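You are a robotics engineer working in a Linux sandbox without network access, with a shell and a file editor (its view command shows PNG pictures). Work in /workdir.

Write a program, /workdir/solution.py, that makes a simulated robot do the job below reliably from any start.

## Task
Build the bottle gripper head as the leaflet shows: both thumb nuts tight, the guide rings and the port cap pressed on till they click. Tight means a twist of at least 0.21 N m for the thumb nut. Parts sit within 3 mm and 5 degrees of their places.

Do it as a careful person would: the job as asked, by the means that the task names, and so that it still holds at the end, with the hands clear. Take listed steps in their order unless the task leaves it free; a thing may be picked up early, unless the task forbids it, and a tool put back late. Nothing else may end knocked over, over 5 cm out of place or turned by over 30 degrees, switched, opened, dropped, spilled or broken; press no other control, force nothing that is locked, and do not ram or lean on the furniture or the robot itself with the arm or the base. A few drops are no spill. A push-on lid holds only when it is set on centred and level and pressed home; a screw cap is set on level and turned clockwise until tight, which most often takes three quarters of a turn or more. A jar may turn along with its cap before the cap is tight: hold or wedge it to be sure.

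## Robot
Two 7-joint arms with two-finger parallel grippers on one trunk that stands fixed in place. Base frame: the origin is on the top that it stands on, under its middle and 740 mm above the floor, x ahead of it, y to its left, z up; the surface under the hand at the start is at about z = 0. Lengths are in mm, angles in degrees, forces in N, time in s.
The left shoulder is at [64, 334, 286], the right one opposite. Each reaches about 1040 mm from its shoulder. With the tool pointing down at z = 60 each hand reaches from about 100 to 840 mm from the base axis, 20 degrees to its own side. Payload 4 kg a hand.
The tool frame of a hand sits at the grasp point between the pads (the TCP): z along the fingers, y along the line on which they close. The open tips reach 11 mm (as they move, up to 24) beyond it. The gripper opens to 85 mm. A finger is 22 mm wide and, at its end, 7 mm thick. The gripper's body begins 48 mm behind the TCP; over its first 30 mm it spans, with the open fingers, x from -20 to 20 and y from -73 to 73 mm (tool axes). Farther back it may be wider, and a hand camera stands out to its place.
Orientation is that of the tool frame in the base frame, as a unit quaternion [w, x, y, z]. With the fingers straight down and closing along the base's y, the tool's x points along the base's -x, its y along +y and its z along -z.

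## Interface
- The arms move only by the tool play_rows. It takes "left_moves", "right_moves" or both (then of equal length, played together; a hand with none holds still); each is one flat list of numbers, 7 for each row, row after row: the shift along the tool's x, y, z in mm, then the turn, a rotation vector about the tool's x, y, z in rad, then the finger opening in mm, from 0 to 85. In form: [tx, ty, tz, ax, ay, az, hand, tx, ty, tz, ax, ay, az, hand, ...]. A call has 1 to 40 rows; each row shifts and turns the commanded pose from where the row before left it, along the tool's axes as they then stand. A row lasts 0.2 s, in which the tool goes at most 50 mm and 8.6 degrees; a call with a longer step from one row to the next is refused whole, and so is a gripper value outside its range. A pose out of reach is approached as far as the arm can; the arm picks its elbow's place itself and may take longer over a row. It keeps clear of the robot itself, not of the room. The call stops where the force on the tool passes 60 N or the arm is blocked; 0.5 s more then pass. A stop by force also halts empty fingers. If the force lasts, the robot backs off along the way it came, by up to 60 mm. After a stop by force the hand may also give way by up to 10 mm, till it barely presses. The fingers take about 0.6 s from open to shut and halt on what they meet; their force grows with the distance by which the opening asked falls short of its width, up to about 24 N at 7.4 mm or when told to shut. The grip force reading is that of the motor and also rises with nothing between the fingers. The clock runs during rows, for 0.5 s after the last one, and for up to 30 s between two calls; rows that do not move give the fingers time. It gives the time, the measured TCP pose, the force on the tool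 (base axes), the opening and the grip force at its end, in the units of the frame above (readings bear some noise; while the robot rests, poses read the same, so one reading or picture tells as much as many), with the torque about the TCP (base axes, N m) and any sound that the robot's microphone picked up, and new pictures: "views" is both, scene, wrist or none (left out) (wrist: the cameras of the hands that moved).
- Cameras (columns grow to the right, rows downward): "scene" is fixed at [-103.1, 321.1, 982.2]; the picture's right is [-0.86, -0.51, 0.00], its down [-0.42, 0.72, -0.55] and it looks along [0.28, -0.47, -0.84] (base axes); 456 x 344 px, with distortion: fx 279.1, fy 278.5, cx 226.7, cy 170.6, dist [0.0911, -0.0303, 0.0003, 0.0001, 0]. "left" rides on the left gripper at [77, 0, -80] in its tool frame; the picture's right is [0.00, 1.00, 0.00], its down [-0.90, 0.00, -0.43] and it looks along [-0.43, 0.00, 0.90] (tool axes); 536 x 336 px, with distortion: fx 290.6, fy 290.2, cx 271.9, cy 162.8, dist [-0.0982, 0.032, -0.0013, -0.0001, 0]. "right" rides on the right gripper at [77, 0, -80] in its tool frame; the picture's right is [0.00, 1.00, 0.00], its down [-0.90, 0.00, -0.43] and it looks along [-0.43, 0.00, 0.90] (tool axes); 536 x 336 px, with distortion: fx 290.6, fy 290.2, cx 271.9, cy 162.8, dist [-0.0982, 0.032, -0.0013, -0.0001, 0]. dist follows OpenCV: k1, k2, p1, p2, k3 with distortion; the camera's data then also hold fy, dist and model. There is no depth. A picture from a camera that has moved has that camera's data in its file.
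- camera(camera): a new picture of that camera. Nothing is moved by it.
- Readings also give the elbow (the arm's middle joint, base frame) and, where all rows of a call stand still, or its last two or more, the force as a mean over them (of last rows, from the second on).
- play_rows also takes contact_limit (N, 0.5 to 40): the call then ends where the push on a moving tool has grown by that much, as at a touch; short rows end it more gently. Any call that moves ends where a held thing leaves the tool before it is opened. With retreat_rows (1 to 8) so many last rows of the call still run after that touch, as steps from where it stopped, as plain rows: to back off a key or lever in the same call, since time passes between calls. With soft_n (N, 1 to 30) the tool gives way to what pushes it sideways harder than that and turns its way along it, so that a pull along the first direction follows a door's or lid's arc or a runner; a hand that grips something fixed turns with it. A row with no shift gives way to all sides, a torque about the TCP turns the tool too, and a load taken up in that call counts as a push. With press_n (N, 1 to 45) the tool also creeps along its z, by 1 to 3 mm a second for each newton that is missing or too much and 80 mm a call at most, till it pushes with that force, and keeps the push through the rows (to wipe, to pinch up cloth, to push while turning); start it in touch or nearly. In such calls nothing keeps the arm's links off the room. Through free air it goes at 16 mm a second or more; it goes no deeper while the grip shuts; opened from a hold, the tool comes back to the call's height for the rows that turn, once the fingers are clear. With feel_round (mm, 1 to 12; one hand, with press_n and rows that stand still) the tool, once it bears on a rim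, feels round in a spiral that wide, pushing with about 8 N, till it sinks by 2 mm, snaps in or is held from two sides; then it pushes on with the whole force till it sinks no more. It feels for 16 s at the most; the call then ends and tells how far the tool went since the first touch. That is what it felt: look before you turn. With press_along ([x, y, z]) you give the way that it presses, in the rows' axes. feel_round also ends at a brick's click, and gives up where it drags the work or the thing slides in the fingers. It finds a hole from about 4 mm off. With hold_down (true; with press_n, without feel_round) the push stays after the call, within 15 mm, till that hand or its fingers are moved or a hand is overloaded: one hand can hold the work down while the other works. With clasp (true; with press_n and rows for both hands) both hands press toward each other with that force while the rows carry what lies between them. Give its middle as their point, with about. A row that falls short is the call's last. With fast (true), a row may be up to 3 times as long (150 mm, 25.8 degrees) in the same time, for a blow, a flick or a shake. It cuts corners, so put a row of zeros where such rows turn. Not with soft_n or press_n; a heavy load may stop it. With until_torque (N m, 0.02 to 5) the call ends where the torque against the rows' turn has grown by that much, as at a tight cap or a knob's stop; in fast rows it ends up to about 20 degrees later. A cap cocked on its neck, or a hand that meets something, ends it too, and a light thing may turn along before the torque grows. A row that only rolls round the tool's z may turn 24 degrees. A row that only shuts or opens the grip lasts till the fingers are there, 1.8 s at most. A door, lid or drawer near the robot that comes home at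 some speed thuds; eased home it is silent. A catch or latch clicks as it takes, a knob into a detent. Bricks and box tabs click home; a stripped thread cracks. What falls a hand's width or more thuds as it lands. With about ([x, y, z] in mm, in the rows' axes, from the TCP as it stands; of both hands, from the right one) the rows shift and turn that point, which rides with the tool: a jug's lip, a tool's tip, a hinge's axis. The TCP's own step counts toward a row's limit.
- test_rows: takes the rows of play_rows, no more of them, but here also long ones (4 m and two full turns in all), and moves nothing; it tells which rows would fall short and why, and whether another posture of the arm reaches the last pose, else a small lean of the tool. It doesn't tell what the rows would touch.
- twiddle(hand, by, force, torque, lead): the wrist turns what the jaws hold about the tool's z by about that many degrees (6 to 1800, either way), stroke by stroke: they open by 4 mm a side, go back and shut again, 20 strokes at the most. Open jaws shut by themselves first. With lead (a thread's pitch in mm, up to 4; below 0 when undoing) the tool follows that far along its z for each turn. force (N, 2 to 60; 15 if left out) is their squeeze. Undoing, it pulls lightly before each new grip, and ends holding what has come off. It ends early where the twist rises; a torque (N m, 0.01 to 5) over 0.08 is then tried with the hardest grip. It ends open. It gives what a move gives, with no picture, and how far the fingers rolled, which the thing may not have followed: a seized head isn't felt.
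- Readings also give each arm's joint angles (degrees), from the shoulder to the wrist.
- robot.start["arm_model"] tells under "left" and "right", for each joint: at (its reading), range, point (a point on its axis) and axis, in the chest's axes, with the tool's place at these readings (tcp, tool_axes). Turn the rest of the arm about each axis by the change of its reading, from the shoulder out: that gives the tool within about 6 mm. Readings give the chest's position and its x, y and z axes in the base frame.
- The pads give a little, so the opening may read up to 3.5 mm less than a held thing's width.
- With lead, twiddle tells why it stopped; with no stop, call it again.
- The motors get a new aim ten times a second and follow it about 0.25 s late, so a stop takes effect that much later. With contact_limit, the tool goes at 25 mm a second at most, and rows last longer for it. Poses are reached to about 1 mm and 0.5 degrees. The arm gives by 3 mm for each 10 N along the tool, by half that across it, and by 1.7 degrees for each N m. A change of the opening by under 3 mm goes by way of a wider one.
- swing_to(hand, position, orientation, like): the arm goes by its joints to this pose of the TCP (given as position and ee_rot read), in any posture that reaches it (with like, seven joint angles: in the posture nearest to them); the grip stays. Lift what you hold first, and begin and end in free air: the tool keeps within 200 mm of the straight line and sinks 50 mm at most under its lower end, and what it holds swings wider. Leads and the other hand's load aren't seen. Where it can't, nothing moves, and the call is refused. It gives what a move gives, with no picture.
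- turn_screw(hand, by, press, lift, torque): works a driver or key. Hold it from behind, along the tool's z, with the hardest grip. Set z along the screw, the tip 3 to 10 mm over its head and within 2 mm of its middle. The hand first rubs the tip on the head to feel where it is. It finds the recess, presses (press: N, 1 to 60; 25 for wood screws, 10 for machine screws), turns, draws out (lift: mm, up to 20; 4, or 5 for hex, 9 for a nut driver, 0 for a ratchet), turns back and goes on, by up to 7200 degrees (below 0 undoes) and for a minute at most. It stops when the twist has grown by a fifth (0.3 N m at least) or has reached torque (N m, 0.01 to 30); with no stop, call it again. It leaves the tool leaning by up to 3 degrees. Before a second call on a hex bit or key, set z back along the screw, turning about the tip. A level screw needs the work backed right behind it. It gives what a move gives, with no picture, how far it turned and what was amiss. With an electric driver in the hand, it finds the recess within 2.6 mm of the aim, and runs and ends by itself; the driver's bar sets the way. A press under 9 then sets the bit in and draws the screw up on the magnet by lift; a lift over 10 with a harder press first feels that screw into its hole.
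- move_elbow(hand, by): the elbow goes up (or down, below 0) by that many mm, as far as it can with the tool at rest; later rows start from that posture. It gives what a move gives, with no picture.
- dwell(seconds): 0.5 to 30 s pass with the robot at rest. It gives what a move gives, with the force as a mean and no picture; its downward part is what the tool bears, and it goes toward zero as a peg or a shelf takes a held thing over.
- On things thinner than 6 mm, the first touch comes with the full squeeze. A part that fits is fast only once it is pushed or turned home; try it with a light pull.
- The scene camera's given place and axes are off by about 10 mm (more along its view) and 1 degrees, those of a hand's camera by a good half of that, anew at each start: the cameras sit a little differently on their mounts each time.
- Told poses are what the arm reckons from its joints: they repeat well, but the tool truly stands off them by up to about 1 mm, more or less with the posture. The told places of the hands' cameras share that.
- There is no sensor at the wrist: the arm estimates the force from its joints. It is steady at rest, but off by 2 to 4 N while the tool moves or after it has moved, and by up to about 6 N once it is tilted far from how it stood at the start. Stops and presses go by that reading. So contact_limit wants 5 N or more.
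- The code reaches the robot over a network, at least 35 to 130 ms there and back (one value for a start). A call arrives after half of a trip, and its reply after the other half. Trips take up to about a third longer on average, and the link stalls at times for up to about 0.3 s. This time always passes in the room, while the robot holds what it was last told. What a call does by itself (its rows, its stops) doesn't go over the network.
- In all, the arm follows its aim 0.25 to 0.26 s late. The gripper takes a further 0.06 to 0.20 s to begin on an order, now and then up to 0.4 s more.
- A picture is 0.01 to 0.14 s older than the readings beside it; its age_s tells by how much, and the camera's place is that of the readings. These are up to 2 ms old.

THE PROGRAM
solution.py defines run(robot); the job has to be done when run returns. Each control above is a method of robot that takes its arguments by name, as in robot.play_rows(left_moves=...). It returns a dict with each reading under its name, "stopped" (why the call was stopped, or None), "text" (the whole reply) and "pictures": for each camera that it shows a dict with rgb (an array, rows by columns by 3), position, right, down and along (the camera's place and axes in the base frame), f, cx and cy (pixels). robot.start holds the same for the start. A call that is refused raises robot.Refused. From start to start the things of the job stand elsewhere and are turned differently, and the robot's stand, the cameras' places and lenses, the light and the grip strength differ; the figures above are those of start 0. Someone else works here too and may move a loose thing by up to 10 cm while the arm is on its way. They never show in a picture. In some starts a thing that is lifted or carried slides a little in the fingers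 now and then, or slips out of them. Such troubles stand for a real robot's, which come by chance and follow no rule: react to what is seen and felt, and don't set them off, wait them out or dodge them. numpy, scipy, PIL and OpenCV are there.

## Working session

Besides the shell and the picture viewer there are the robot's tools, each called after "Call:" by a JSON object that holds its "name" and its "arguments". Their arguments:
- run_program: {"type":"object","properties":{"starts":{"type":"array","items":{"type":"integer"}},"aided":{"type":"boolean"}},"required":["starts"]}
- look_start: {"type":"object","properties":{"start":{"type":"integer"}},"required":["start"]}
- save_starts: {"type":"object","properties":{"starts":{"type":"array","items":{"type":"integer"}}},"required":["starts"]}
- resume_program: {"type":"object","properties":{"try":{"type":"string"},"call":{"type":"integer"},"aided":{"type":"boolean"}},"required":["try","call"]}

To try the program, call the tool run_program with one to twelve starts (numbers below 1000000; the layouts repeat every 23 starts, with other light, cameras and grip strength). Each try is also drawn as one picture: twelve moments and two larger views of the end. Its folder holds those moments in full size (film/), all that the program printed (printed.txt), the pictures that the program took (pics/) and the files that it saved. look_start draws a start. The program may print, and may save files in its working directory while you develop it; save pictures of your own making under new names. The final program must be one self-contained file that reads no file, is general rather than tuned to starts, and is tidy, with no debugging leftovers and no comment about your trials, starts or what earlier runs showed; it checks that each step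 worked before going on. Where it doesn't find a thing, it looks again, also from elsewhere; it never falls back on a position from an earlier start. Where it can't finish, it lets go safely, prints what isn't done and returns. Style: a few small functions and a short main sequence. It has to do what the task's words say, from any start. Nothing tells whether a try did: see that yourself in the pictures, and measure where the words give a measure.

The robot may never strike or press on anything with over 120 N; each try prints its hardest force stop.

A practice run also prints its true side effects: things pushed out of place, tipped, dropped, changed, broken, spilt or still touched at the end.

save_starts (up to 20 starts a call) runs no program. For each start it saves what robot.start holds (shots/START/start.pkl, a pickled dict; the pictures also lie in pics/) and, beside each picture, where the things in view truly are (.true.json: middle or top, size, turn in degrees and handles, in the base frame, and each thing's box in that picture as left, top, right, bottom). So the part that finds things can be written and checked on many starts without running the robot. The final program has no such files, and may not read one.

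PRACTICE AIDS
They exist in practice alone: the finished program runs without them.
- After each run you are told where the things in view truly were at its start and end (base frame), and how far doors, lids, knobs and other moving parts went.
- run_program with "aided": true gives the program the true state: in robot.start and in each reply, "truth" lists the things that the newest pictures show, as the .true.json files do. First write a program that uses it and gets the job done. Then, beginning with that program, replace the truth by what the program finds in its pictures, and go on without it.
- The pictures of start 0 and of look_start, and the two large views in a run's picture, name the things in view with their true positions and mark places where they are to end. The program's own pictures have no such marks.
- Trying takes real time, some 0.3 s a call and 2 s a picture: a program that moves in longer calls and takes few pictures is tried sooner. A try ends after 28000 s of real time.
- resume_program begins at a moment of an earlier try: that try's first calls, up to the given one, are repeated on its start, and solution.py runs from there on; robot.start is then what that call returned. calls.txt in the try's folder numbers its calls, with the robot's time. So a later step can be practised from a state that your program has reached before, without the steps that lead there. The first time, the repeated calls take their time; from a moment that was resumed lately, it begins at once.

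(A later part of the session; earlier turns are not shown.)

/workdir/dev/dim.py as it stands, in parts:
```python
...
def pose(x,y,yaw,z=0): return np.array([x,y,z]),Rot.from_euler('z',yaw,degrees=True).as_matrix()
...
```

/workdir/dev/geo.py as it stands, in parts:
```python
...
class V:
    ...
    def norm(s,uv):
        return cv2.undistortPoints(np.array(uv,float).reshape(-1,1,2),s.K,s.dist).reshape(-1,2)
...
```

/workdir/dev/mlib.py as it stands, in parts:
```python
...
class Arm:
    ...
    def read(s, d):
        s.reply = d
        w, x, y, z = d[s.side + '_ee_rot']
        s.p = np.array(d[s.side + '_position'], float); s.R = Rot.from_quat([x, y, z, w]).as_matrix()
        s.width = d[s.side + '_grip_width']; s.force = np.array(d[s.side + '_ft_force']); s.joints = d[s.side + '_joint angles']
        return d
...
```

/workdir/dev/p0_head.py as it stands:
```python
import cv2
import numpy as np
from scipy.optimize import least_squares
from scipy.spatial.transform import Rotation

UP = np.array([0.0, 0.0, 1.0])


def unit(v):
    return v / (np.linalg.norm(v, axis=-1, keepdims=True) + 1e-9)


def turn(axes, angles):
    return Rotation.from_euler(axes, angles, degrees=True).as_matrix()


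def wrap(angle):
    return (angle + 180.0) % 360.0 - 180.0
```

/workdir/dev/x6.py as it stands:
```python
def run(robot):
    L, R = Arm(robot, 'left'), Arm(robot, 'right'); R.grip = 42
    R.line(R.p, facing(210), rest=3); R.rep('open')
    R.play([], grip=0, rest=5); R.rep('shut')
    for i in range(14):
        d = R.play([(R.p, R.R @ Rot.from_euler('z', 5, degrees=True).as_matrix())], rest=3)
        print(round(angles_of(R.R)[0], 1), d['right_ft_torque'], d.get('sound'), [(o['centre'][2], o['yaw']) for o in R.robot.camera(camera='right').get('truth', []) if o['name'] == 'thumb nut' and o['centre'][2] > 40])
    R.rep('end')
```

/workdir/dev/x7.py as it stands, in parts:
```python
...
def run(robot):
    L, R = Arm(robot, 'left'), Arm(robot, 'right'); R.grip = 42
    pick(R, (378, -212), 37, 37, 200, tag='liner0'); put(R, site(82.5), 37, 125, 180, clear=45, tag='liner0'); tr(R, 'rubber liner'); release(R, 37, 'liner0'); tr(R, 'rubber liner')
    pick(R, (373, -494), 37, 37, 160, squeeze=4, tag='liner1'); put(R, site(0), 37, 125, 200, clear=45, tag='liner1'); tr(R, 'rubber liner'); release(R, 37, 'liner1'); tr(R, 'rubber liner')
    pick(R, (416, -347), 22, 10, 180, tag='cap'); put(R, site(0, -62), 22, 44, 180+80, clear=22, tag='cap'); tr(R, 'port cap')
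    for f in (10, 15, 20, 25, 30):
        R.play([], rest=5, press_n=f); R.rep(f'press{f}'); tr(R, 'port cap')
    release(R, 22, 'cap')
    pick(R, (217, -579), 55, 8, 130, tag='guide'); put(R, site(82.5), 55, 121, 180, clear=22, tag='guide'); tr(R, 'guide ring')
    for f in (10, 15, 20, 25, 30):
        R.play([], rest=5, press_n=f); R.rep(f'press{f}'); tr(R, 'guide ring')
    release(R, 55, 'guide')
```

View /workdir/view/a.png

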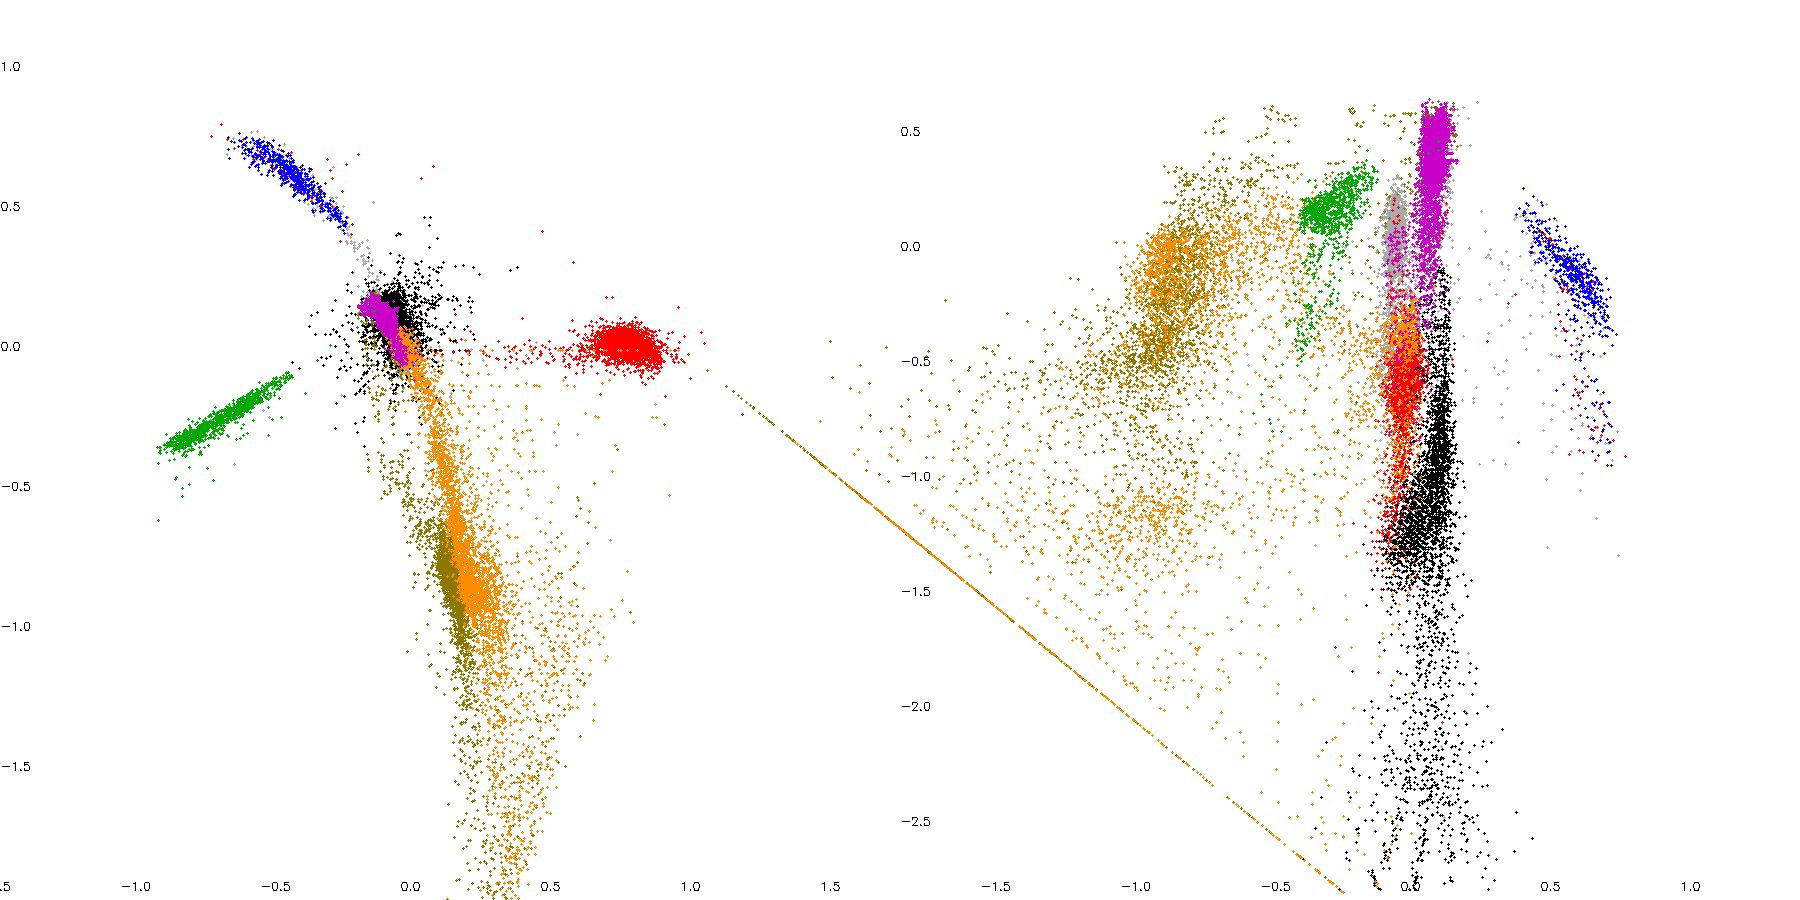

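```bash
cd /workdir && cat > dev/p1_shapes.py <<'E'


# ---------------------------------------------------------------- shapes (mm)

class Shape:
    """Boxes, solids of revolution about z, and extra edge lines, in a thing's own frame."""

    def __init__(self, lathes=(), boxes=(), lines=()):
        self.lathes = [(np.array(profile, float), np.array([x, y, 0.0])) for profile, x, y in lathes]
        self.boxes = [np.array(box, float) for box in boxes]
        self.lines = [np.array(line, float) for line in lines]
        for low, high in self.boxes:
            corners = np.array([np.where(pick, high, low) for pick in np.ndindex(2, 2, 2)])
            self.lines += [corners[[i, i + bit]] for i in range(8) for bit in (1, 2, 4) if not i & bit]

    def contains(self, points):
        inside = np.zeros(points.shape[:-1], bool)
        for low, high in self.boxes:
            inside |= np.all((points > low + 0.1) & (points < high - 0.1), -1)
        for profile, at in self.lathes:
            r, z = np.hypot(points[..., 0] - at[0], points[..., 1] - at[1]), points[..., 2]
            odd = np.zeros_like(inside)
            for (r0, z0), (r1, z1) in zip(profile, np.roll(profile, 1, 0)):
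                if z0 != z1:
                    odd ^= ((z0 > z) != (z1 > z)) & (r < r0 + (z - z0) * (r1 - r0) / (z1 - z0) - 0.15)
            inside |= odd
        return inside

    def distance(self, points):
        """Distance to the outside of the shape, hollows filled; below zero within."""
        gaps = [np.abs(points - box.mean(0)) - (box[1] - box[0]) / 2 for box in self.boxes]
        for profile, at in self.lathes:
            r, z = np.hypot(points[..., 0] - at[0], points[..., 1] - at[1]), points[..., 2]
            gaps += [np.stack([r - max(r0, r1), np.abs(z - (z0 + z1) / 2) - (z1 - z0) / 2], -1)
                     for (r0, z0), (r1, z1) in zip(profile, profile[1:]) if z1 > z0]
        return np.min([np.linalg.norm(np.maximum(g, 0), axis=-1) + np.minimum(g.max(-1), 0) for g in gaps], 0)

    def edges(self, eye):
        """Points on the edges and outlines that show from `eye`, and the edges' directions there."""
        points, along, lines = [], [], list(self.lines)
        for profile, at in self.lathes:
            for r, z in profile[profile[:, 0] > 0]:
                a = np.linspace(0, 2 * np.pi, int(10 + 1.2 * r), endpoint=False)
                points.append(at + np.c_[r * np.cos(a), r * np.sin(a), np.full_like(a, z)])
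                along.append(np.c_[-np.sin(a), np.cos(a), 0 * a])
            x, y, _ = eye - at
            for (r, z0), (r1, z1) in zip(profile, profile[1:]):
                if z1 > z0 and abs(r - r1) < 1.5 and r < np.hypot(x, y):
                    for a in np.arctan2(y, x) + np.array([1, -1]) * np.arccos(r / np.hypot(x, y)):
                        lines.append(at + [[q * np.cos(a), q * np.sin(a), z] for q, z in ((r, z0), (r1, z1))])
        for a, b in lines:
            count = int(np.clip(np.linalg.norm(b - a) / 4, 2, 30))
            points.append(np.linspace(a, b, 2 * count + 1)[1::2])
            along.append(np.tile(unit(b - a), (count, 1)))
        points, along = np.vstack(points), np.vstack(along)
        steps = np.geomspace(1, 150, 32)[:, None, None]
        free = ~self.contains(points + steps * unit(eye - points)).any(0)
        return points[free], along[free]


def post(radius, low, high, x=0.0, y=0.0):
    return [(0, low), (radius, low), (radius, high), (0, high)], x, y


class Kind:
    """A sort of round part: its colour and profile, and how wide and high up it is gripped."""

    def __init__(self, name, colour, profile, width, grip_height):
        self.name, self.colour, self.width, self.grip_height = name, colour, width, grip_height
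        self.shape = Shape([(profile, 0, 0)])
        self.radius, self.height = np.max(profile, 0)


RING = Kind('buffer ring', 'red', [(6.5, 0), (19.6, 0), (19.6, 8), (6.5, 8)], 39, 1.5)
BELL = Kind('gripper bell', 'black',
            [(6.5, 0), (27.5, 0), (27.5, 6), (22.2, 6), (22.2, 70), (19.5, 70), (19.5, 18), (6.5, 18)], 44, 42)
NUT = Kind('thumb nut', 'amber', [(4, 0), (9.5, 0), (9.5, 13), (14, 13), (14, 28), (4, 28)], 28, 15)
LINER = Kind('rubber liner', 'amber', [(15, 0), (18.2, 0), (18.2, 51), (15, 51)], 37, 37)
CAP = Kind('port cap', 'green', [(0, 0), (11, 0), (11, 24), (0, 24)], 22, 10)
GUIDE = Kind('guide ring', 'white',
             [(22.3, 0), (27.2, 0), (27.2, 20), (23.3, 20), (15.7, 12), (15.7, 9), (22.3, 9)], 54, 7)

NIPPLES, STUDS, PORT = (-82.5, 0.0, 82.5), (-147.0, 147.0), -62.0
MANIFOLD = Shape(
    [post(6, 45, 66.5, x) for x in NIPPLES] + [post(6, 34, 46, 0, PORT)]
    + [([(0, 45), (9, 45), (9, 59.5), (3.8, 59.5), (3.8, 77.3), (0, 77.3)], x, 0) for x in STUDS],
    [[(-166.8, -30, 21), (166.8, 30, 45)], [(-15.3, -77, 20), (15.3, -30, 34)]]
    + [[(x - 11.7, -54, 0), (x + 11.7, 54, 4)] for x in (-125, 125)])
PLATE = Shape([([(23, 6)], x, 0) for x in NIPPLES] + [([(4.5, 6)], x, 0) for x in STUDS],
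              [[(-165, -29, 0), (165, 29, 6)]])


class Thing:
    """A shape at a pose. `kind` is set for the round parts."""

    def __init__(self, shape, p, R=np.eye(3), kind=None):
        self.shape, self.p, self.R, self.kind = shape, np.array(p, float), R, kind

    def world(self, points):
        return np.asarray(points, float) @ self.R.T + self.p

    def local(self, points):
        return (points - self.p) @ self.R

    def distance(self, points):
        return self.shape.distance(self.local(points))

    def at(self, p, R):
        return Thing(self.shape, p, R, self.kind)
E
cat > dev/p2_vision.py <<'E'


# ---------------------------------------------------------------- seeing

COLOURS = {  # on logarithms of red/green, blue/green and green, each relative to the table
    'red': lambda r, b, g: (r > 0.45) & (b > -0.3),
    'green': lambda r, b, g: (r < -0.3) & (b < 0.05) & (g > -1.2),
    'blue': lambda r, b, g: (r < -0.15) & (b > 0.33) & (g > -1.4),
    'amber': lambda r, b, g: (r > 0) & (b < -0.42),
    'white': lambda r, b, g: (np.abs(r + 0.06) < 0.1) & (b > 0.04) & (b < 0.25) & (g + 3 * b > 0.3) & (g > -0.3),
    'black': lambda r, b, g: (g - 3 * np.clip(b, 0, 0.12) < -0.95) & (np.abs(r) < 0.35) & (np.abs(b) < 0.35),
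    'table': lambda r, b, g: (np.abs(r) < 0.07) & (np.abs(b + 0.03) < 0.085) & (g > -0.9),
}


class Camera:
    """What is learnt about one hand camera: its mount's error and the table's colour in it."""

    def __init__(self):
        self.shift, self.twist, self.tint = np.zeros(3), np.eye(3), np.full(3, 150.0)


class View:
    """One picture of a hand camera, with the hand's pose and opening."""

    def __init__(self, picture, camera, p, R, width):
        self.camera, self.rgb, self.hand, self.width = camera, picture['rgb'], Thing(None, p, R), width
        self.smooth = cv2.GaussianBlur(self.rgb.astype(np.float32), (0, 0), 0.7)
        self.K = np.array([[picture['f'], 0, picture['cx']], [0, picture['fy'], picture['cy']], [0, 0, 1]])
        self.dist = np.array(picture['dist'], float)
        axes = np.array([picture['right'], picture['down'], picture['along']]).T
        self.told = np.array(picture['position'], float), Rotation.from_matrix(axes).as_matrix()
        self.masks = {}

    @property
    def eye(self):
        return self.told[0] + self.told[1] @ self.camera.shift

    @property
    def axes(self):
        return self.told[1] @ self.camera.twist

    def project(self, points):
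        q = (points - self.eye) @ self.axes
        x, y = (np.clip(q[..., i] / np.maximum(q[..., 2], 1e-3), -1.5, 1.5) for i in (0, 1))
        k1, k2, p1, p2, _ = self.dist
        r = x * x + y * y
        gain = 1 + k1 * r + k2 * r * r
        bent = np.stack([x * gain + 2 * p1 * x * y + p2 * (r + 2 * x * x),
                         y * gain + 2 * p2 * x * y + p1 * (r + 2 * y * y)], -1)
        return bent * self.K.diagonal()[:2] + self.K[:2, 2]

    def rays(self, pixels):
        flat = cv2.undistortPoints(np.array(pixels, float).reshape(-1, 1, 2), self.K, self.dist)[:, 0]
        return unit(np.c_[flat, np.ones(len(flat))] @ self.axes.T)

    def mask(self, name):
        """The pixels of a colour, or ('open') those that the fingers and the border leave free."""
        if name not in self.masks and name == 'open':
            free = np.zeros(self.rgb.shape[:2], np.uint8)
            free[2:-2, 2:-2] = 1
            for part in finger_hulls(self.width):
                cv2.fillConvexPoly(free, cv2.convexHull(self.project(self.hand.world(part)).astype(np.int32)), 0)
            self.masks[name] = cv2.erode(free, np.ones((3, 3))) > 0
        elif name not in self.masks:
            r, g, b = np.log(self.smooth / self.camera.tint + 0.05).transpose(2, 0, 1)
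            self.masks[name] = COLOURS[name](r - g, b - g, g) & self.mask('open')
        return self.masks[name]

    def read(self, name, pixels):
        mask = self.mask(name)
        u, v = (np.clip(pixels[..., i] + 0.5, 0, mask.shape[1 - i] - 1).astype(int) for i in (0, 1))
        return mask[v, u]


def tip_reach(width):
    """How far the finger tips stand beyond the TCP at this opening."""
    return np.sqrt(57.15 ** 2 - (37.6 - (85 - width) / 2) ** 2) - 32.04


def finger_hulls(width):
    """Corner points (tool frame) of the convex pieces of the fingers that the hand's camera sees."""
    h, t = width / 2, tip_reach(width)
    pieces = [(11, [(h, t), (h + 7, t), (h + 14, t - 6), (h + 14, t - 38), (h, t - 38)]),
              (19, [(h + 2, t - 36), (h + 17, t - 34), (h + 35, t - 46), (h + 35, t - 60), (h - 6, t - 60)])]
    return [np.array([(x, side * y, z) for x in (-half, half) for y, z in outline])
            for half, outline in pieces for side in (-1, 1)]


def edge_strips(thing, view, reach, masked):
    """Across each visible edge point: the edge contrast every half pixel, and its motion per twist."""
    points, along = thing.shape.edges(thing.local(view.eye))
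    points, along = thing.world(points), along @ thing.R.T
    pixels = view.project(points)
    keep = (points[:, 2] > 0.05) & (view.read('open', pixels) | (not masked))
    points, along, pixels = points[keep], along[keep], pixels[keep]
    if len(points) < 4:
        return np.zeros((0, 4 * reach + 1)), np.zeros((0, 6))
    across = unit(view.project(points + 0.1 * along) - pixels)[:, ::-1] * [1, -1]
    slope = np.stack([np.sum((view.project(points + 0.1 * e) - pixels) * across, 1) / 0.1 for e in np.eye(3)], 1)
    grid = (pixels[:, None] + across[:, None] * np.arange(-reach - 0.5, reach + 0.6, 0.5)[:, None]).astype(np.float32)
    strip = cv2.remap(view.smooth, grid[..., 0], grid[..., 1], cv2.INTER_CUBIC, borderMode=cv2.BORDER_REPLICATE)
    contrast = np.linalg.norm(strip[:, 2:] - strip[:, :-2], axis=2) / np.sqrt(strip.mean((1, 2))[:, None] + 10)
    return contrast, np.c_[slope, np.radians(np.cross(points - thing.p, slope))]


def fit(thing, views, spread, masked=True):
    """Fits a thing's edges to the pictures. `spread` is the doubt in its three shifts (mm) and three turns
    (degrees), in its own axes. Returns the fitted thing and the share of its edges that were found."""
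    spread, rng, total, share = np.array(spread, float), np.random.default_rng(0), np.zeros(6), 0.0
    for search, window in ((1, 1.5), (0.4, 1.5), (0, 1.5), (0, 1.0), (0, 0.8)):
        reach = 16 if search else 4
        contrast, motion = map(np.vstack, zip(*[edge_strips(thing, view, reach, masked) for view in views]))
        if len(contrast) < 8:
            return thing, 0.0
        motion = motion @ np.kron(np.eye(2), thing.R) * spread
        left, mid, right = contrast[:, :-2], contrast[:, 1:-1], contrast[:, 2:]
        peaks = np.where((mid >= left) & (mid > right), np.clip((mid - 0.35) / 1.2, 0, 1), 0)
        offsets = np.arange(-reach + 0.5, reach, 0.5)
        step = np.zeros(6)
        if search:
            tries = np.vstack([step, search * rng.uniform(-1.5, 1.5, (80 * np.count_nonzero(spread) ** 2, 6))])
            wide = cv2.GaussianBlur(cv2.dilate(peaks, np.ones((1, 3))), (9, 1), 1 + search)
            index = np.clip(2 * (tries @ motion.T + reach) - 0.5, 0, len(offsets) - 1).astype(int)
            step = tries[wide[np.arange(len(wide)), index].sum(1).argmax()]
        best = (peaks * np.exp(-0.5 * ((offsets - (motion @ step)[:, None]) / window) ** 2)).argmax(1)
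        a, b, c, strength = (m[np.arange(len(best)), best] for m in (left, mid, right, peaks))
        found = offsets[best] + 0.25 * (a - c) / np.minimum(a - 2 * b + c, -1e-6) * (strength > 0)
        for _ in range(5):
            weight = strength / (1 + ((found - motion @ step) / (0.5 * window)) ** 2) ** 2
            step = np.linalg.solve(motion.T * weight @ motion + np.eye(6), motion.T * weight @ found - total)
        total += step
        share = np.mean(np.minimum(2 * strength, 1) * (np.abs(found - motion @ step) < 0.9))
        step *= spread
        thing = thing.at(thing.world(step[:3]), thing.R @ Rotation.from_rotvec(step[3:], degrees=True).as_matrix())
    return thing, share
E
cat > dev/vlib.py <<'E'
"""dev helper: loads the program's pieces and stored views"""
import glob, pickle, json, time, sys, os
_src = ''.join(open(f).read() for f in sorted(glob.glob('/workdir/dev/p[0-9]_*.py')))
open('/tmp/_all.py', 'w').write(_src)
exec(compile(_src, '/tmp/_all.py', 'exec'))
np.set_printoptions(precision=2, suppress=True, linewidth=200)
TRUTH = json.load(open('/workdir/dev/truth.json'))
def load(f, cam):
    d = pickle.load(open(f, 'rb')); v = View(d['pic'], cam, d['p'], d['R'], d.get('width', 85.2)); v.name = f.split('/')[-1][:-4]; v.d = d; return v
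def camera_from(x):
    c = Camera(); c.shift = np.array(x[:3]); c.twist = Rotation.from_rotvec(x[3:]).as_matrix(); return c
def survey_views(k, cams=None):
    d = glob.glob(f'/workdir/runs/00[678]_start{k}')[0]; cams = cams or [Camera(), Camera()]
    return [[load(f'{d}/s{s}{i}.pkl', c) for i in range(8)] for s, c in zip('lr', cams)]
def overlay(things, v, cell=440, crop=True, gamma=.7, show_mask=None):
    uv = np.vstack([v.project(t.world(t.shape.edges(t.local(v.eye))[0])) for t in things])
    u = uv[(uv[:, 0] > 0) & (uv[:, 0] < 536) & (uv[:, 1] > 0) & (uv[:, 1] < 336)]
    if crop and len(u): c = (u.min(0) + u.max(0)) / 2; z = cell / ((u.max(0) - u.min(0)).max() + 24); size = (cell, cell)
    else: c = np.array([268, 168]); z = cell / 536; size = (cell, int(336 * z))
    A = np.array([[z, 0, size[0] / 2 - z * c[0]], [0, z, size[1] / 2 - z * c[1]]])
    im = (255 * (v.rgb / 255.) ** gamma).astype(np.uint8)
    if show_mask: im[~v.mask(show_mask), 0] //= 2
    im = cv2.warpAffine(im, A, size, flags=cv2.INTER_CUBIC)
    for p in u: cv2.circle(im, tuple(int(round(a)) for a in A @ [*p, 1]), 1, (0, 255, 255), -1)
    cv2.putText(im, getattr(v, 'name', ''), (2, 12), 0, .45, (255, 0, 0)); return im
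def sheet(ims, cols, out='/workdir/view/a.png'):
    ims = list(ims)
    while len(ims) % cols: ims.append(np.zeros_like(ims[0]))
    cv2.imwrite(out, np.vstack([np.hstack(ims[i:i + cols]) for i in range(0, len(ims), cols)])[:, :, ::-1])
E
cat > /tmp/t1.py <<'E'
exec(open('dev/vlib.py').read())
cal=pickle.load(open('/tmp/cal.pkl','rb'))
def pads(w):
    h,t=w/2,tip_reach(w)
    L=[[(11,h+6.7,t-36),(11,h+6.7,t-7)],[(11,h+1.3,t-36),(11,h+1.3,t-7)],[(-11,h,t-36),(-11,h,t-7)],[(11,h+2,t-37.5),(11,h+6,t-37.5)],[(9.6,h+1,t-1.3),(9.6,h+6,t-1.3)]]
    return L
rows=[]
for k in range(23):
    for s,vs in zip('lr',survey_views(k)):
        c=vs[0].camera; x=cal[k,s]; c.shift=x[:3]; c.twist=Rotation.from_rotvec(x[3:]).as_matrix()
        L=pads(vs[0].width); r=[]
        for l in L:
            for sg in (1,-1):
                t=Thing(Shape(lines=[np.array(l)*[1,sg,1]]*2),vs[0].hand.p,vs[0].hand.R)
                G=np.mean([edge_strips(t.at(v.hand.p,v.hand.R),v,10,False)[0].mean(0) for v in vs],0)
                r.append(G)
        rows.append(r)
rows=np.array(rows)
ims=[cv2.resize((rows[:,i]*60).clip(0,255).astype(np.uint8),None,fx=4,fy=10,interpolation=0) for i in range(10)]
for im in ims: im[:,82]=128; im[:,0]=255
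cv2.imwrite('view/a.png',np.hstack(ims))
E
python3 /tmp/t1.py
```

```text
(no output)
```

View /workdir/view/a.png

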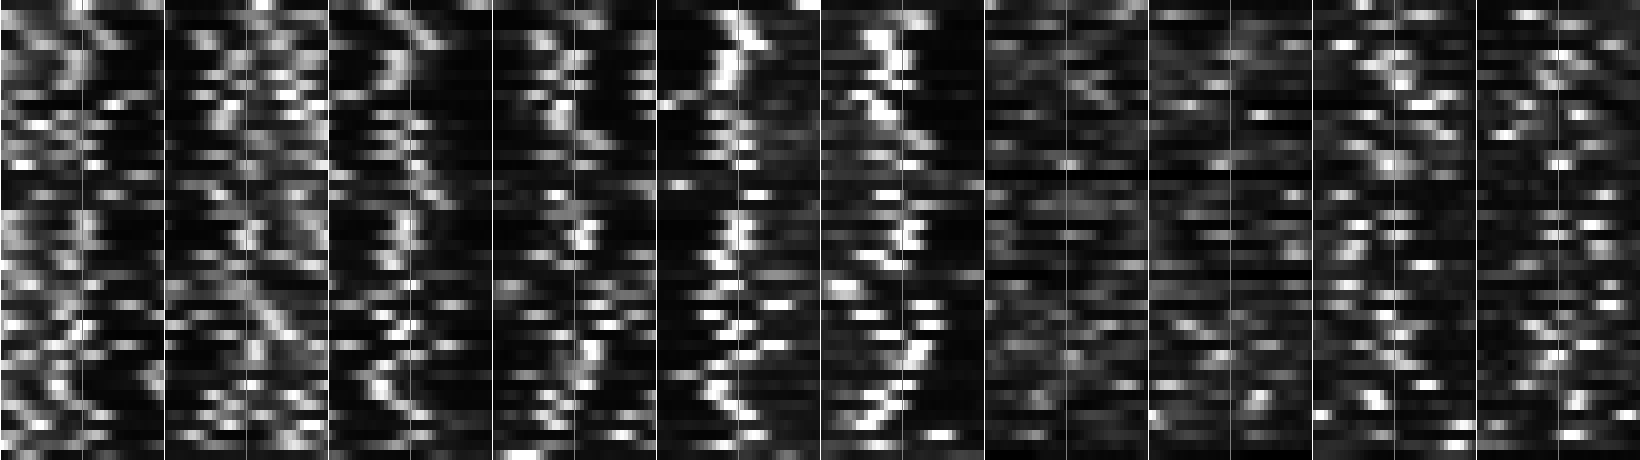

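```bash
cd /workdir && cat > /tmp/t2.py <<'E'
exec(open('dev/vlib.py').read())
import copy
cal=pickle.load(open('/tmp/cal.pkl','rb'))
def padlines(w,m):
    h,t=w/2,tip_reach(w)
    L=np.array([[(11,h+m[0],t-36),(11,h+m[0],t-7)],[(11,h+m[1],t-36),(11,h+m[1],t-7)],[(-11,h+m[2],t-36),(-11,h+m[2],t-7)],[(11,h+2,t-m[3]),(11,h+6,t-m[3])],[(9.6,h+1,t-m[4]),(9.6,h+6,t-m[4])],[(-11,h+.5,t-m[5]),(-11,h+4,t-m[5])]])
    return np.vstack([L,L*[1,-1,1]])
def padfit(vs,m,spread):
    v=copy.copy(vs[0]); v.smooth=np.mean([w.smooth for w in vs],0); c=v.camera
    L=padlines(v.width,m); L=np.vstack([L]+[L[[3,4,5,9,10,11]]]*2)
    t0=Thing(None,v.eye,v.axes); t0.shape=Shape(lines=t0.local(v.hand.world(L)))
    t,sh=fit(t0,[v],spread,False)
    D=t0.R.T@t.R; d=t0.local(t.p)
    c.twist=c.twist@D.T; c.shift=c.shift-c.twist@d
    return sh,v
m=np.array([6.7,1.3,0,37.5,1.3,37.5])
for it in range(2):
  X=[];O=[]
  for k in range(23):
    for s,vs in zip('lr',survey_views(k,[camera_from(cal[k,s]) for s in 'lr'])):
        c=vs[0].camera
        padfit(vs,m,[2,2,3,0,0,0]); sh,v=padfit(vs,m,[1,1,1,0,0,0])
        X.append(np.r_[c.shift-cal[k,s][:3],sh])
        o=[]
        for j in range(6):
            mm=m.copy(); mm[j]+=.1; r=[]
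            for i in (j,j+6):
                a=padlines(v.width,m)[i]; b=padlines(v.width,mm)[i]
                t=Thing(Shape(lines=[a]*2),v.hand.p,v.hand.R); G,J=edge_strips(t,v,3,False); g=G.mean(0); q=g[1:-1].argmax()+1
                off=(q-6)/2+.25*(g[q-1]-g[q+1])/(g[q-1]-2*g[q]+g[q+1]); r.append(off/(J[:,:3].mean(0)@v.hand.R@(b-a).mean(0)*10))
            o.append(np.mean(r))
        O.append(o)
  X=np.array(X);O=np.array(O); print(np.median(X,0),X.std(0),X[:,3].min()); print('off',np.median(O,0),np.median(np.abs(O-np.median(O,0)),0)); m=m+np.median(O,0); print(m)
E
python3 /tmp/t2.py
```

```text
[-0.36 -0.02  0.01  0.78] [1.15 1.5  1.9  0.22] 0.16750599443912506
off [-0.15  0.12  0.05 -0.04  0.3  -0.15] [0.09 0.08 0.04 0.08 0.1  0.33]
[ 6.55  1.42  0.05 37.46  1.6  37.35]
[-0.32 -0.15  0.04  0.82] [1.31 1.64 1.86 0.22] 0.16573457419872284
off [-0.01  0.02 -0.   -0.01  0.04 -0.09] [0.01 0.03 0.03 0.08 0.09 0.29]
[ 6.54  1.44  0.05 37.45  1.65 37.26]
```

```bash
cd /workdir && cat > /tmp/t3.py <<'E'
exec(open('dev/vlib.py').read())
import copy
cal=pickle.load(open('/tmp/cal.pkl','rb'))
def padlines(w):
    h,t=w/2,tip_reach(w)
    L=np.array([[(11,h+6.55,t-36),(11,h+6.55,t-7)],[(11,h+1.43,t-36),(11,h+1.43,t-7)],[(-11,h+.05,t-36),(-11,h+.05,t-7)]]+3*[[(11,h+2,t-37.45),(11,h+6,t-37.45)],[(9.6,h+1,t-1.65),(9.6,h+6,t-1.65)]])
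    return np.vstack([L,L*[1,-1,1]])
def padfit(vs,six):
    v=copy.copy(vs[0]); v.smooth=np.mean([w.smooth for w in vs],0); c=v.camera
    t0=Thing(None,v.eye,v.axes); t0.shape=Shape(lines=t0.local(v.hand.world(padlines(v.width))))
    t,sh=max((fit(t0.at(t0.world([x,y,z]),t0.R),[v],[3,3,5,0,0,0],False) for x in (-8,0,8) for y in (-8,0,8) for z in (-14,0,14)),key=lambda a:a[1])
    if six:
        for _ in range(2): t,sh=fit(t,[v],[1,1,1,.5,.5,.5],False)
    D=t0.R.T@t.R; d=t0.local(t.p)
    c.twist=c.twist@D.T; c.shift=c.shift-c.twist@d
    return sh,v
X=[];out={}
for k in range(23):
    for s,vs in zip('lr',survey_views(k)):
        c=vs[0].camera; t=time.time()
        sh,v=padfit(vs,True); x=np.r_[c.shift,Rotation.from_matrix(c.twist).as_rotvec()]; out[k,s]=x
        X.append(np.r_[(x-cal[k,s])*[1,1,1,57.3,57.3,57.3],sh])
        if sh<.8: print(k,s,X[-1])
X=np.array(X); print(np.median(X,0),X.std(0),time.time()-t)
pickle.dump(out,open('/tmp/cal_f.pkl','wb'))
E
python3 /tmp/t3.py
```

```text
7 r [-1.19 -1.12  2.45 -0.12  0.18  0.08  0.7 ]
13 l [-0.   -0.28  1.33 -0.05 -0.43 -0.55  0.7 ]
[-0.09 -0.34  0.23 -0.04 -0.04  0.01  0.98] [2.68 3.45 3.37 0.29 0.3  0.16 0.06] 0.16126489639282227
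```

```bash
cd /workdir && cat > dev/p3_find.py <<'E'


def match_features(views):
    """Pairs of views with the pixels that show the same details."""
    sift, pairs = cv2.SIFT_create(contrastThreshold=0.008, enable_precise_upscale=True), []
    found = [sift.detectAndCompute(cv2.cvtColor(v.rgb, cv2.COLOR_RGB2GRAY), v.mask('open').astype(np.uint8))
             for v in views]
    for i, j in itertools.combinations(range(len(views)), 2):
        if min(len(found[i][0]), len(found[j][0])) > 5:
            good = [a for a, b in cv2.BFMatcher().knnMatch(found[i][1], found[j][1], 2) if a.distance < 0.75 * b.distance]
            if len(good) > 4:
                pairs.append((views[i], views[j], [found[i][0][m.queryIdx].pt for m in good],
                              [found[j][0][m.trainIdx].pt for m in good]))
    return pairs


def triangulate(pairs):
    """Where the matched rays meet, and by how many pixels they miss each other."""
    points, misses = [np.zeros((0, 3))], [np.zeros(0)]
    for one, two, pixels_one, pixels_two in pairs:
        a, b, base = one.rays(pixels_one), two.rays(pixels_two), two.eye - one.eye
        na, nb, normal = np.cross(b, base), np.cross(a, base), np.cross(a, b)
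        misses.append(one.K[0, 0] * np.sum(a * na, 1) / np.sqrt(np.sum(na ** 2 + nb ** 2, 1)))
        points.append(one.eye - a * (np.sum(na * normal, 1) / (np.sum(normal ** 2, 1) + 1e-9))[:, None])
    return np.vstack(points), np.concatenate(misses)


def calibrate(views):
    """Corrects a camera's mount: its place from the finger pads, its turn from the details that views share."""
    camera, mean = views[0].camera, copy.copy(views[0])
    mean.smooth = np.mean([view.smooth for view in views], 0)
    h, t = mean.width / 2, tip_reach(mean.width)
    lines = np.array([[(x, h + y, t - 36), (x, h + y, t - 7)] for x, y in ((11, 6.55), (11, 1.43), (-11, 0.05))]
                     + 3 * [[(x, h + 1.5, t - z), (x, h + 6, t - z)] for x, z in ((11, 37.45), (9.6, 1.65))])
    pads = mean.hand.at(mean.hand.p, mean.hand.R)
    pads.shape = Shape(lines=np.vstack([lines, lines * [1, -1, 1]]))
    pivot, pairs = (pads.world([5, 0, -10]) - mean.told[0]) @ mean.told[1], match_features(views)

    def misses(degrees):
        seen = camera.twist.T @ (pivot - camera.shift)
        camera.twist = Rotation.from_rotvec(degrees, degrees=True).as_matrix()
        camera.shift = pivot - camera.twist @ seen
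        return np.r_[triangulate(pairs)[1], 0.3 * degrees]

    degrees = np.zeros(3)
    for starts, scale in ((itertools.product((-8, 0, 8), (-8, 0, 8), (-14, 0, 14)), 3), ([(0, 0, 0)], 1), ([(0, 0, 0)], 0.5)):
        fits = [fit(pads.at(pads.p + mean.axes @ start, pads.R), [mean], [3, 3, 3, 0, 0, 0], False) for start in starts]
        camera.shift = camera.shift - (max(fits, key=lambda f: f[1])[0].p - pads.p) @ mean.told[1]
        degrees = least_squares(misses, degrees, loss='arctan', f_scale=2 * scale, diff_step=None).x
        misses(degrees)
    ground = np.mgrid[100:450:10, -350:350:10, 0:1].reshape(3, -1).T
    colours = []
    for view in views:
        pixels = view.project(ground)
        u, v = pixels[view.read('open', pixels)].astype(int).T
        colours.append(view.smooth[v, u])
        view.masks = {}
    camera.tint = np.median(np.vstack(colours), 0)
    points, off = triangulate(pairs)
    return points[np.abs(off) < 1]
E
sed -i 's/^import cv2$/import copy\nimport itertools\n\nimport cv2/' dev/p0_head.py
cat > /tmp/t4.py <<'E'
exec(open('dev/vlib.py').read())
KINDS={k.name:k for k in (RING,BELL,NUT,LINER,CAP,GUIDE)}
cals={n:pickle.load(open(f,'rb')) for n,f in (('sift','/tmp/cal.pkl'),('fing','/tmp/cal_f.pkl'))}
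E={n:[] for n in ('sift','fing','joint')}; store={}
for k in range(23):
    for s,vs in zip('lr',survey_views(k)):
        t=time.time(); pts=calibrate(vs); c=vs[0].camera; store[k,s]=(c.shift,c.twist,c.tint,pts); t=time.time()-t
        for n in ('joint','sift','fing'):
            if n!='joint': d=camera_from(cals[n][k,s]); c.shift,c.twist=d.shift,d.twist
            for v in vs:
                for o in TRUTH[str(k)]:
                    if o['name'] in ('buffer ring','guide ring'):
                        p=np.r_[o['centre'][:2],0.]
                        if v.read('open',v.project(p+np.array([[25,0,0],[-25,0,0],[0,25,0],[0,-25,0]]))).all() and np.linalg.norm(v.eye-p)<700:
                            th,sh=fit(Thing(KINDS[o['name']].shape,p),[v],[2,2,0,0,0,0])
                            if sh>.5: E[n].append(np.r_[th.p[:2]-p[:2],sh,k])
print(t)
for n,e in E.items():
    e=np.array(e); d=np.hypot(e[:,0],e[:,1]); print(n,len(e),np.median(e,0),np.percentile(d,[50,75,90,99]))
pickle.dump(store,open('dev/cams.pkl','wb'))
E
python3 /tmp/t4.py
```

```text
0.7918975353240967
sift 583 [-0.01  0.18  0.94 11.  ] [1.29 1.93 2.62 4.44]
fing 590 [ 0.1   0.24  0.93 11.  ] [1.55 2.57 3.71 5.86]
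joint 600 [ 0.27  0.24  0.94 11.  ] [1.27 1.91 3.13 5.37]
```

```bash
cd /workdir && cat > dev/p4_detect.py <<'E'


CELL = 4.0


def footprints(views, colour, heights, grid):
    """For each ground cell: the share of the views that show this colour at all these heights above it."""
    seen = hits = 0
    for view in views:
        pixels = [view.project(grid + z * UP) for z in heights]
        seen = seen + np.all([view.read('open', uv) for uv in pixels], 0)
        hits = hits + np.all([view.read(colour, uv) for uv in pixels], 0)
    return (hits / (seen + 0.3)).astype(np.float32)


def propose(views, pattern, yaws, count, middle=(400, 0), half=(620, 920)):
    """The best places for a pattern of (colour, heights, points, weights), as (score, position, rotation)."""
    x, y = (np.arange(m - h, m + h, CELL) for m, h in zip(middle, half))
    grid = np.stack(np.meshgrid(x, y, [0.0], indexing='ij'), -1)[:, :, 0]
    layers = [(footprints(views, colour, heights, grid), points, weights) for colour, heights, points, weights in pattern]
    scores = np.zeros((len(yaws), len(x), len(y)), np.float32)
    for score, yaw in zip(scores, yaws):
        for layer, points, weights in layers:
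            cells = np.round(np.array(points) @ turn('z', yaw)[:2, :2].T / CELL).astype(int)
            kernel = np.zeros(2 * np.abs(cells).max(0) + 1, np.float32)
            np.add.at(kernel, tuple((cells + np.abs(cells).max(0)).T), weights)
            score += cv2.filter2D(layer, -1, kernel, borderType=cv2.BORDER_CONSTANT)
    best = scores.max(0)
    peaks = np.argwhere((best >= cv2.dilate(best, np.ones((9, 9)))) & (best > 0.12))
    peaks = sorted(map(tuple, peaks), key=lambda cell: -best[cell])[:count]
    return [(best[i, j], grid[i, j], turn('z', yaws[scores[:, i, j].argmax()])) for i, j in peaks]


def circle(radius, count=24):
    a = np.linspace(0, 2 * np.pi, count, endpoint=False)
    return radius * np.c_[np.cos(a), np.sin(a)]


def find_manifold(views):
    feet = [(x + dx, y) for x in (-125, 125) for dx in (-8, 8) for y in (-48, -40, 40, 48)]
    pattern = [('amber', [50, 62], [(x, 0) for x in NIPPLES], 0.25), ('amber', [42], [(0, PORT)], 0.25),
               ('blue', [4], feet, 0.04), ('blue', [45], [(x, 0) for x in range(-160, 161, 20)], -0.06)]
    fits = []
    for _, p, R in propose(views, pattern, np.arange(0, 360, 3), 4):
        for half_turn in (0, 180):
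            fits.append(fit(Thing(MANIFOLD, p, R @ turn('z', half_turn)), views, [3, 3, 0, 0, 0, 1.5]))
    return max(fits, key=lambda f: f[1], default=(None, 0))


def find_plate(views, **region):
    solid = [(x, y) for x in (-160, -130, -115, -50, -33, 33, 50, 115, 130, 160) for y in (-20, 0, 20)]
    empty = [(x, 0) for x in (-178, *NIPPLES, 178)] + [(x, y) for x in (-125, -41, 41, 125) for y in (-42, 42)]
    pattern = [('blue', [15], solid + empty, [1 / len(solid)] * len(solid) + [-0.6 / len(empty)] * len(empty))]
    fits = []
    for _, p, R in propose(views, pattern, np.arange(0, 180, 3), 2, **region):
        for roll in (-15, 0, 15):
            rough, _ = fit(Thing(PLATE, p + 12 * UP, R @ turn('x', roll)), views, [3, 3, 3, 4, 2, 1.5])
            fits.append(fit(rough, views, [1.5, 1.5, 1.5, 3, 1, 0.5]))
    return max(fits, key=lambda f: f[1], default=(None, 0))


def outline(thing, view):
    """The pixels within a round part's outline, and those in a band around it."""
    profile = thing.shape.lathes[0][0]
    inside = np.zeros(view.rgb.shape[:2], np.uint8)
    for (r0, z0), (r1, z1) in zip(profile, profile[1:]):
        if z1 > z0:
            rims = np.vstack([np.c_[circle(r), np.full(24, z)] for r, z in ((r0, z0), (r1, z1))])
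            cv2.fillConvexPoly(inside, cv2.convexHull(np.round(view.project(thing.world(rims))).astype(np.int32)), 1)
    band = cv2.dilate(inside, np.ones((11, 11))) > cv2.dilate(inside, np.ones((3, 3)))
    return (cv2.erode(inside, np.ones((3, 3))) > 0) & view.mask('open'), band & view.mask('open')


def likeness(part, view):
    """How well a view shows this part: by its colour, within and around, and by its edges. Below zero if the
    view shows the table there."""
    if not view.read('open', view.project(part.world([0, 0, part.kind.height / 2]))):
        return 0.0
    inside, band = outline(part, view)
    if inside.sum() < 20 or not band.any():
        return 0.0
    colour = view.mask(part.kind.colour)
    if view.mask('table')[inside].mean() > 0.75:
        return -0.5
    fill = min(colour[inside].mean() / 0.75, 1) - 0.7 * colour[band].mean()
    return fill * fit(part, [view], [1, 1, 0, 0, 0, 0])[1] if fill > 0.3 else 0.0


def find_parts(views, kind, count, **region):
    """Standing parts of a kind, the likeliest first, as (likeness, part)."""
    r, found = min(kind.radius, kind.width / 2), []
    points = np.vstack([circle(0.6 * r), circle(0.8 * r), circle(r + 7)])
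    pattern = [(kind.colour, [0.25 * kind.height, 0.9 * kind.height], points, np.repeat([1, 1, -1.5], 24) / 48)]
    for _, p, R in propose(views, pattern, [0], count, **region):
        part = Thing(kind.shape, p, R, kind)
        near = [v for v in views if v.read(kind.colour, v.project(part.world(np.c_[points, 0 * points[:, 0] + kind.height / 2]))).mean() > 0.1]
        if near:
            part, _ = fit(part, near, [3, 3, 0, 0, 0, 0])
            marks = np.sort([likeness(part, view) for view in views])
            found.append((marks[-1] + 0.3 * marks[-2:][0] + marks[marks < 0].sum(), part))
    return sorted(found, key=lambda f: -f[0])
E
cat >> dev/vlib.py <<'E'
KINDS={k.name:k for k in (RING,BELL,NUT,LINER,CAP,GUIDE)}
def stored(k):
    S=pickle.load(open('/workdir/dev/cams.pkl','rb')); cams=[]
    for s in 'lr':
        c=Camera(); c.shift,c.twist,c.tint,c.pts=S[k,s]; cams.append(c)
    return cams
def hpr(R): return Rotation.from_matrix(R).as_euler('ZYX',degrees=True)
E
cat > /tmp/t5.py <<'E'
exec(open('dev/vlib.py').read())
out={}
for k in range(int(sys.argv[1]),23,2):
    a,b=survey_views(k,stored(k)); vs=a+b; t=time.time()
    m,sm=find_manifold(vs); p,sp=find_plate(vs); T={o['name']:o for o in TRUTH[str(k)]}; o=T['clamp plate']
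    print(k,'man',m.p[:2],round(hpr(m.R)[0],1),round(sm,2),'plate',p.world([0,0,3])-o['centre'],round((hpr(p.R)[0]-o['yaw']+90)%180-90,1),hpr(p.R)[1:],o['tilt'],round(sp,2),'leaf',m.local(np.array(T['leaflet']['centre']))[:2].round() if 'leaflet' in T else '',round(time.time()-t,1),flush=True)
    pickle.dump(((m.p,m.R),(p.p,p.R)),open(f'/tmp/mp{k}.pkl','wb'))
E
python3 /tmp/t5.py 0 > /tmp/o0 & python3 /tmp/t5.py 1 > /tmp/o1; wait; sort -n /tmp/o0 /tmp/o1
```

```text
0 man [ 266.72 -199.69] -90.0 0.78 plate [ 1.39  0.16 -0.21] 0.2 [ 1.88 12.53] 13 0.98 leaf [ 15. 327.] 13.9
1 man [216.19  50.86] -89.9 0.71 plate [-0.19  1.07 -2.03] -0.2 [-0.16 -0.62] 0 0.9 leaf [-77. 310.] 13.9
2 man [ 265.3 -298.6] -90.0 0.81 plate [-0.05  1.28 -0.03] 0.3 [-2.65 -0.6 ] 3 0.93 leaf [-87. 273.] 14.1
3 man [ 265.28 -100.56] -90.2 0.62 plate [ 0.85 -0.53  1.87] 0.0 [-1.25  0.07] 0 0.85 leaf [-86. 289.] 13.6
4 man [265.37 200.29] -90.0 0.71 plate [ 0.57  0.59 -1.98] -0.2 [ -1.8  -11.65] 11 0.85 leaf [-26. 327.] 14.2
5 man [214.96 249.6 ] -90.0 0.83 plate [ 0.09 -0.11 -1.14] -0.0 [-0.02  0.15] 0 0.93 leaf  14.2
6 man [ 265.76 -299.65] -90.1 0.52 plate [ 0.94 -0.29 -1.83] 0.3 [ 1.28 18.76] 19 0.71 leaf [ 76. 325.] 13.5
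7 man [401.39  35.14] -179.8 0.6 plate [ 1.75  0.53 -2.94] -0.3 [ 4.08 -0.95] 4 0.74 leaf [-65. 332.] 13.7
8 man [399.69 -34.73] 0.1 0.73 plate [-0.68  0.49 -0.27] -0.2 [-0.13  0.77] 0 0.87 leaf [-55. 325.] 13.7
9 man [264.55 199.89] -90.1 0.81 plate [ 0.08 -0.14 -1.37] 0.1 [-0.14  0.42] 0 0.9 leaf [ 11. 320.] 13.7
10 man [265.81 -99.73] -90.0 0.66 plate [ 0.89  0.99 -1.69] 0.0 [0.26 1.11] 0 0.93 leaf [ 90. 297.] 13.2
11 man [215.68 -50.26] -90.0 0.72 plate [ 1.03  0.25 -3.1 ] 0.4 [  0.69 -15.84] 19 0.78 leaf [-35. 308.] 13.3
12 man [265.46 -99.22] -90.0 0.73 plate [-0.04  0.45 -0.82] 0.4 [ 0.66 15.22] 15 0.96 leaf [-68. 327.] 13.4
13 man [264.15 100.01] -90.0 0.65 plate [-0.72  0.25 -0.08] -0.3 [-3.03 -0.15] 3 0.77 leaf [-31. 329.] 13.4
14 man [ 265.73 -198.85] -89.9 0.78 plate [ 0.69  1.29 -0.98] -0.0 [ 1.67 13.23] 13 0.97 leaf [ 50. 334.] 13.4
15 man [ 265.86 -199.19] -90.2 0.5 plate [ 0.14  0.59 -7.88] -0.4 [ -3.39 -10.03] 12 0.77 leaf [ -0. 313.] 13.3
16 man [ 264.61 -299.96] -90.0 0.77 plate [-1.42  0.27 -1.65] -0.1 [ 0.12 -0.39] 0 0.93 leaf [ 21. 295.] 12.9
17 man [264.73   0.23] -90.0 0.8 plate [-0.86  0.22 -1.18] -0.4 [ 0.17 -0.03] 0 0.96 leaf [-67. 308.] 13.4
18 man [266.33 199.51] -90.0 0.8 plate [ 0.86 -0.25 -1.77] -0.1 [-0.14  0.09] 0 0.88 leaf  12.8
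19 man [264.43 199.86] -89.9 0.55 plate [-0.82 -0.55  3.86] -0.1 [-1.97  1.56] 0 0.64 leaf  13.2
20 man [215.68  48.7 ] -90.2 0.68 plate [ 0.05 -0.46 -1.99] 0.5 [-1.73 13.21] 13 0.91 leaf  13.4
21 man [265.5  199.43] -89.9 0.78 plate [ 0.76 -0.64 -1.44] -0.0 [0.19 0.59] 0 0.83 leaf  13.4
22 man [164.84 -99.74] -89.9 0.81 plate [-0.91  0.09 -1.01] 0.2 [0.04 0.06] 0 0.9 leaf [-51. 320.] 11.8
```

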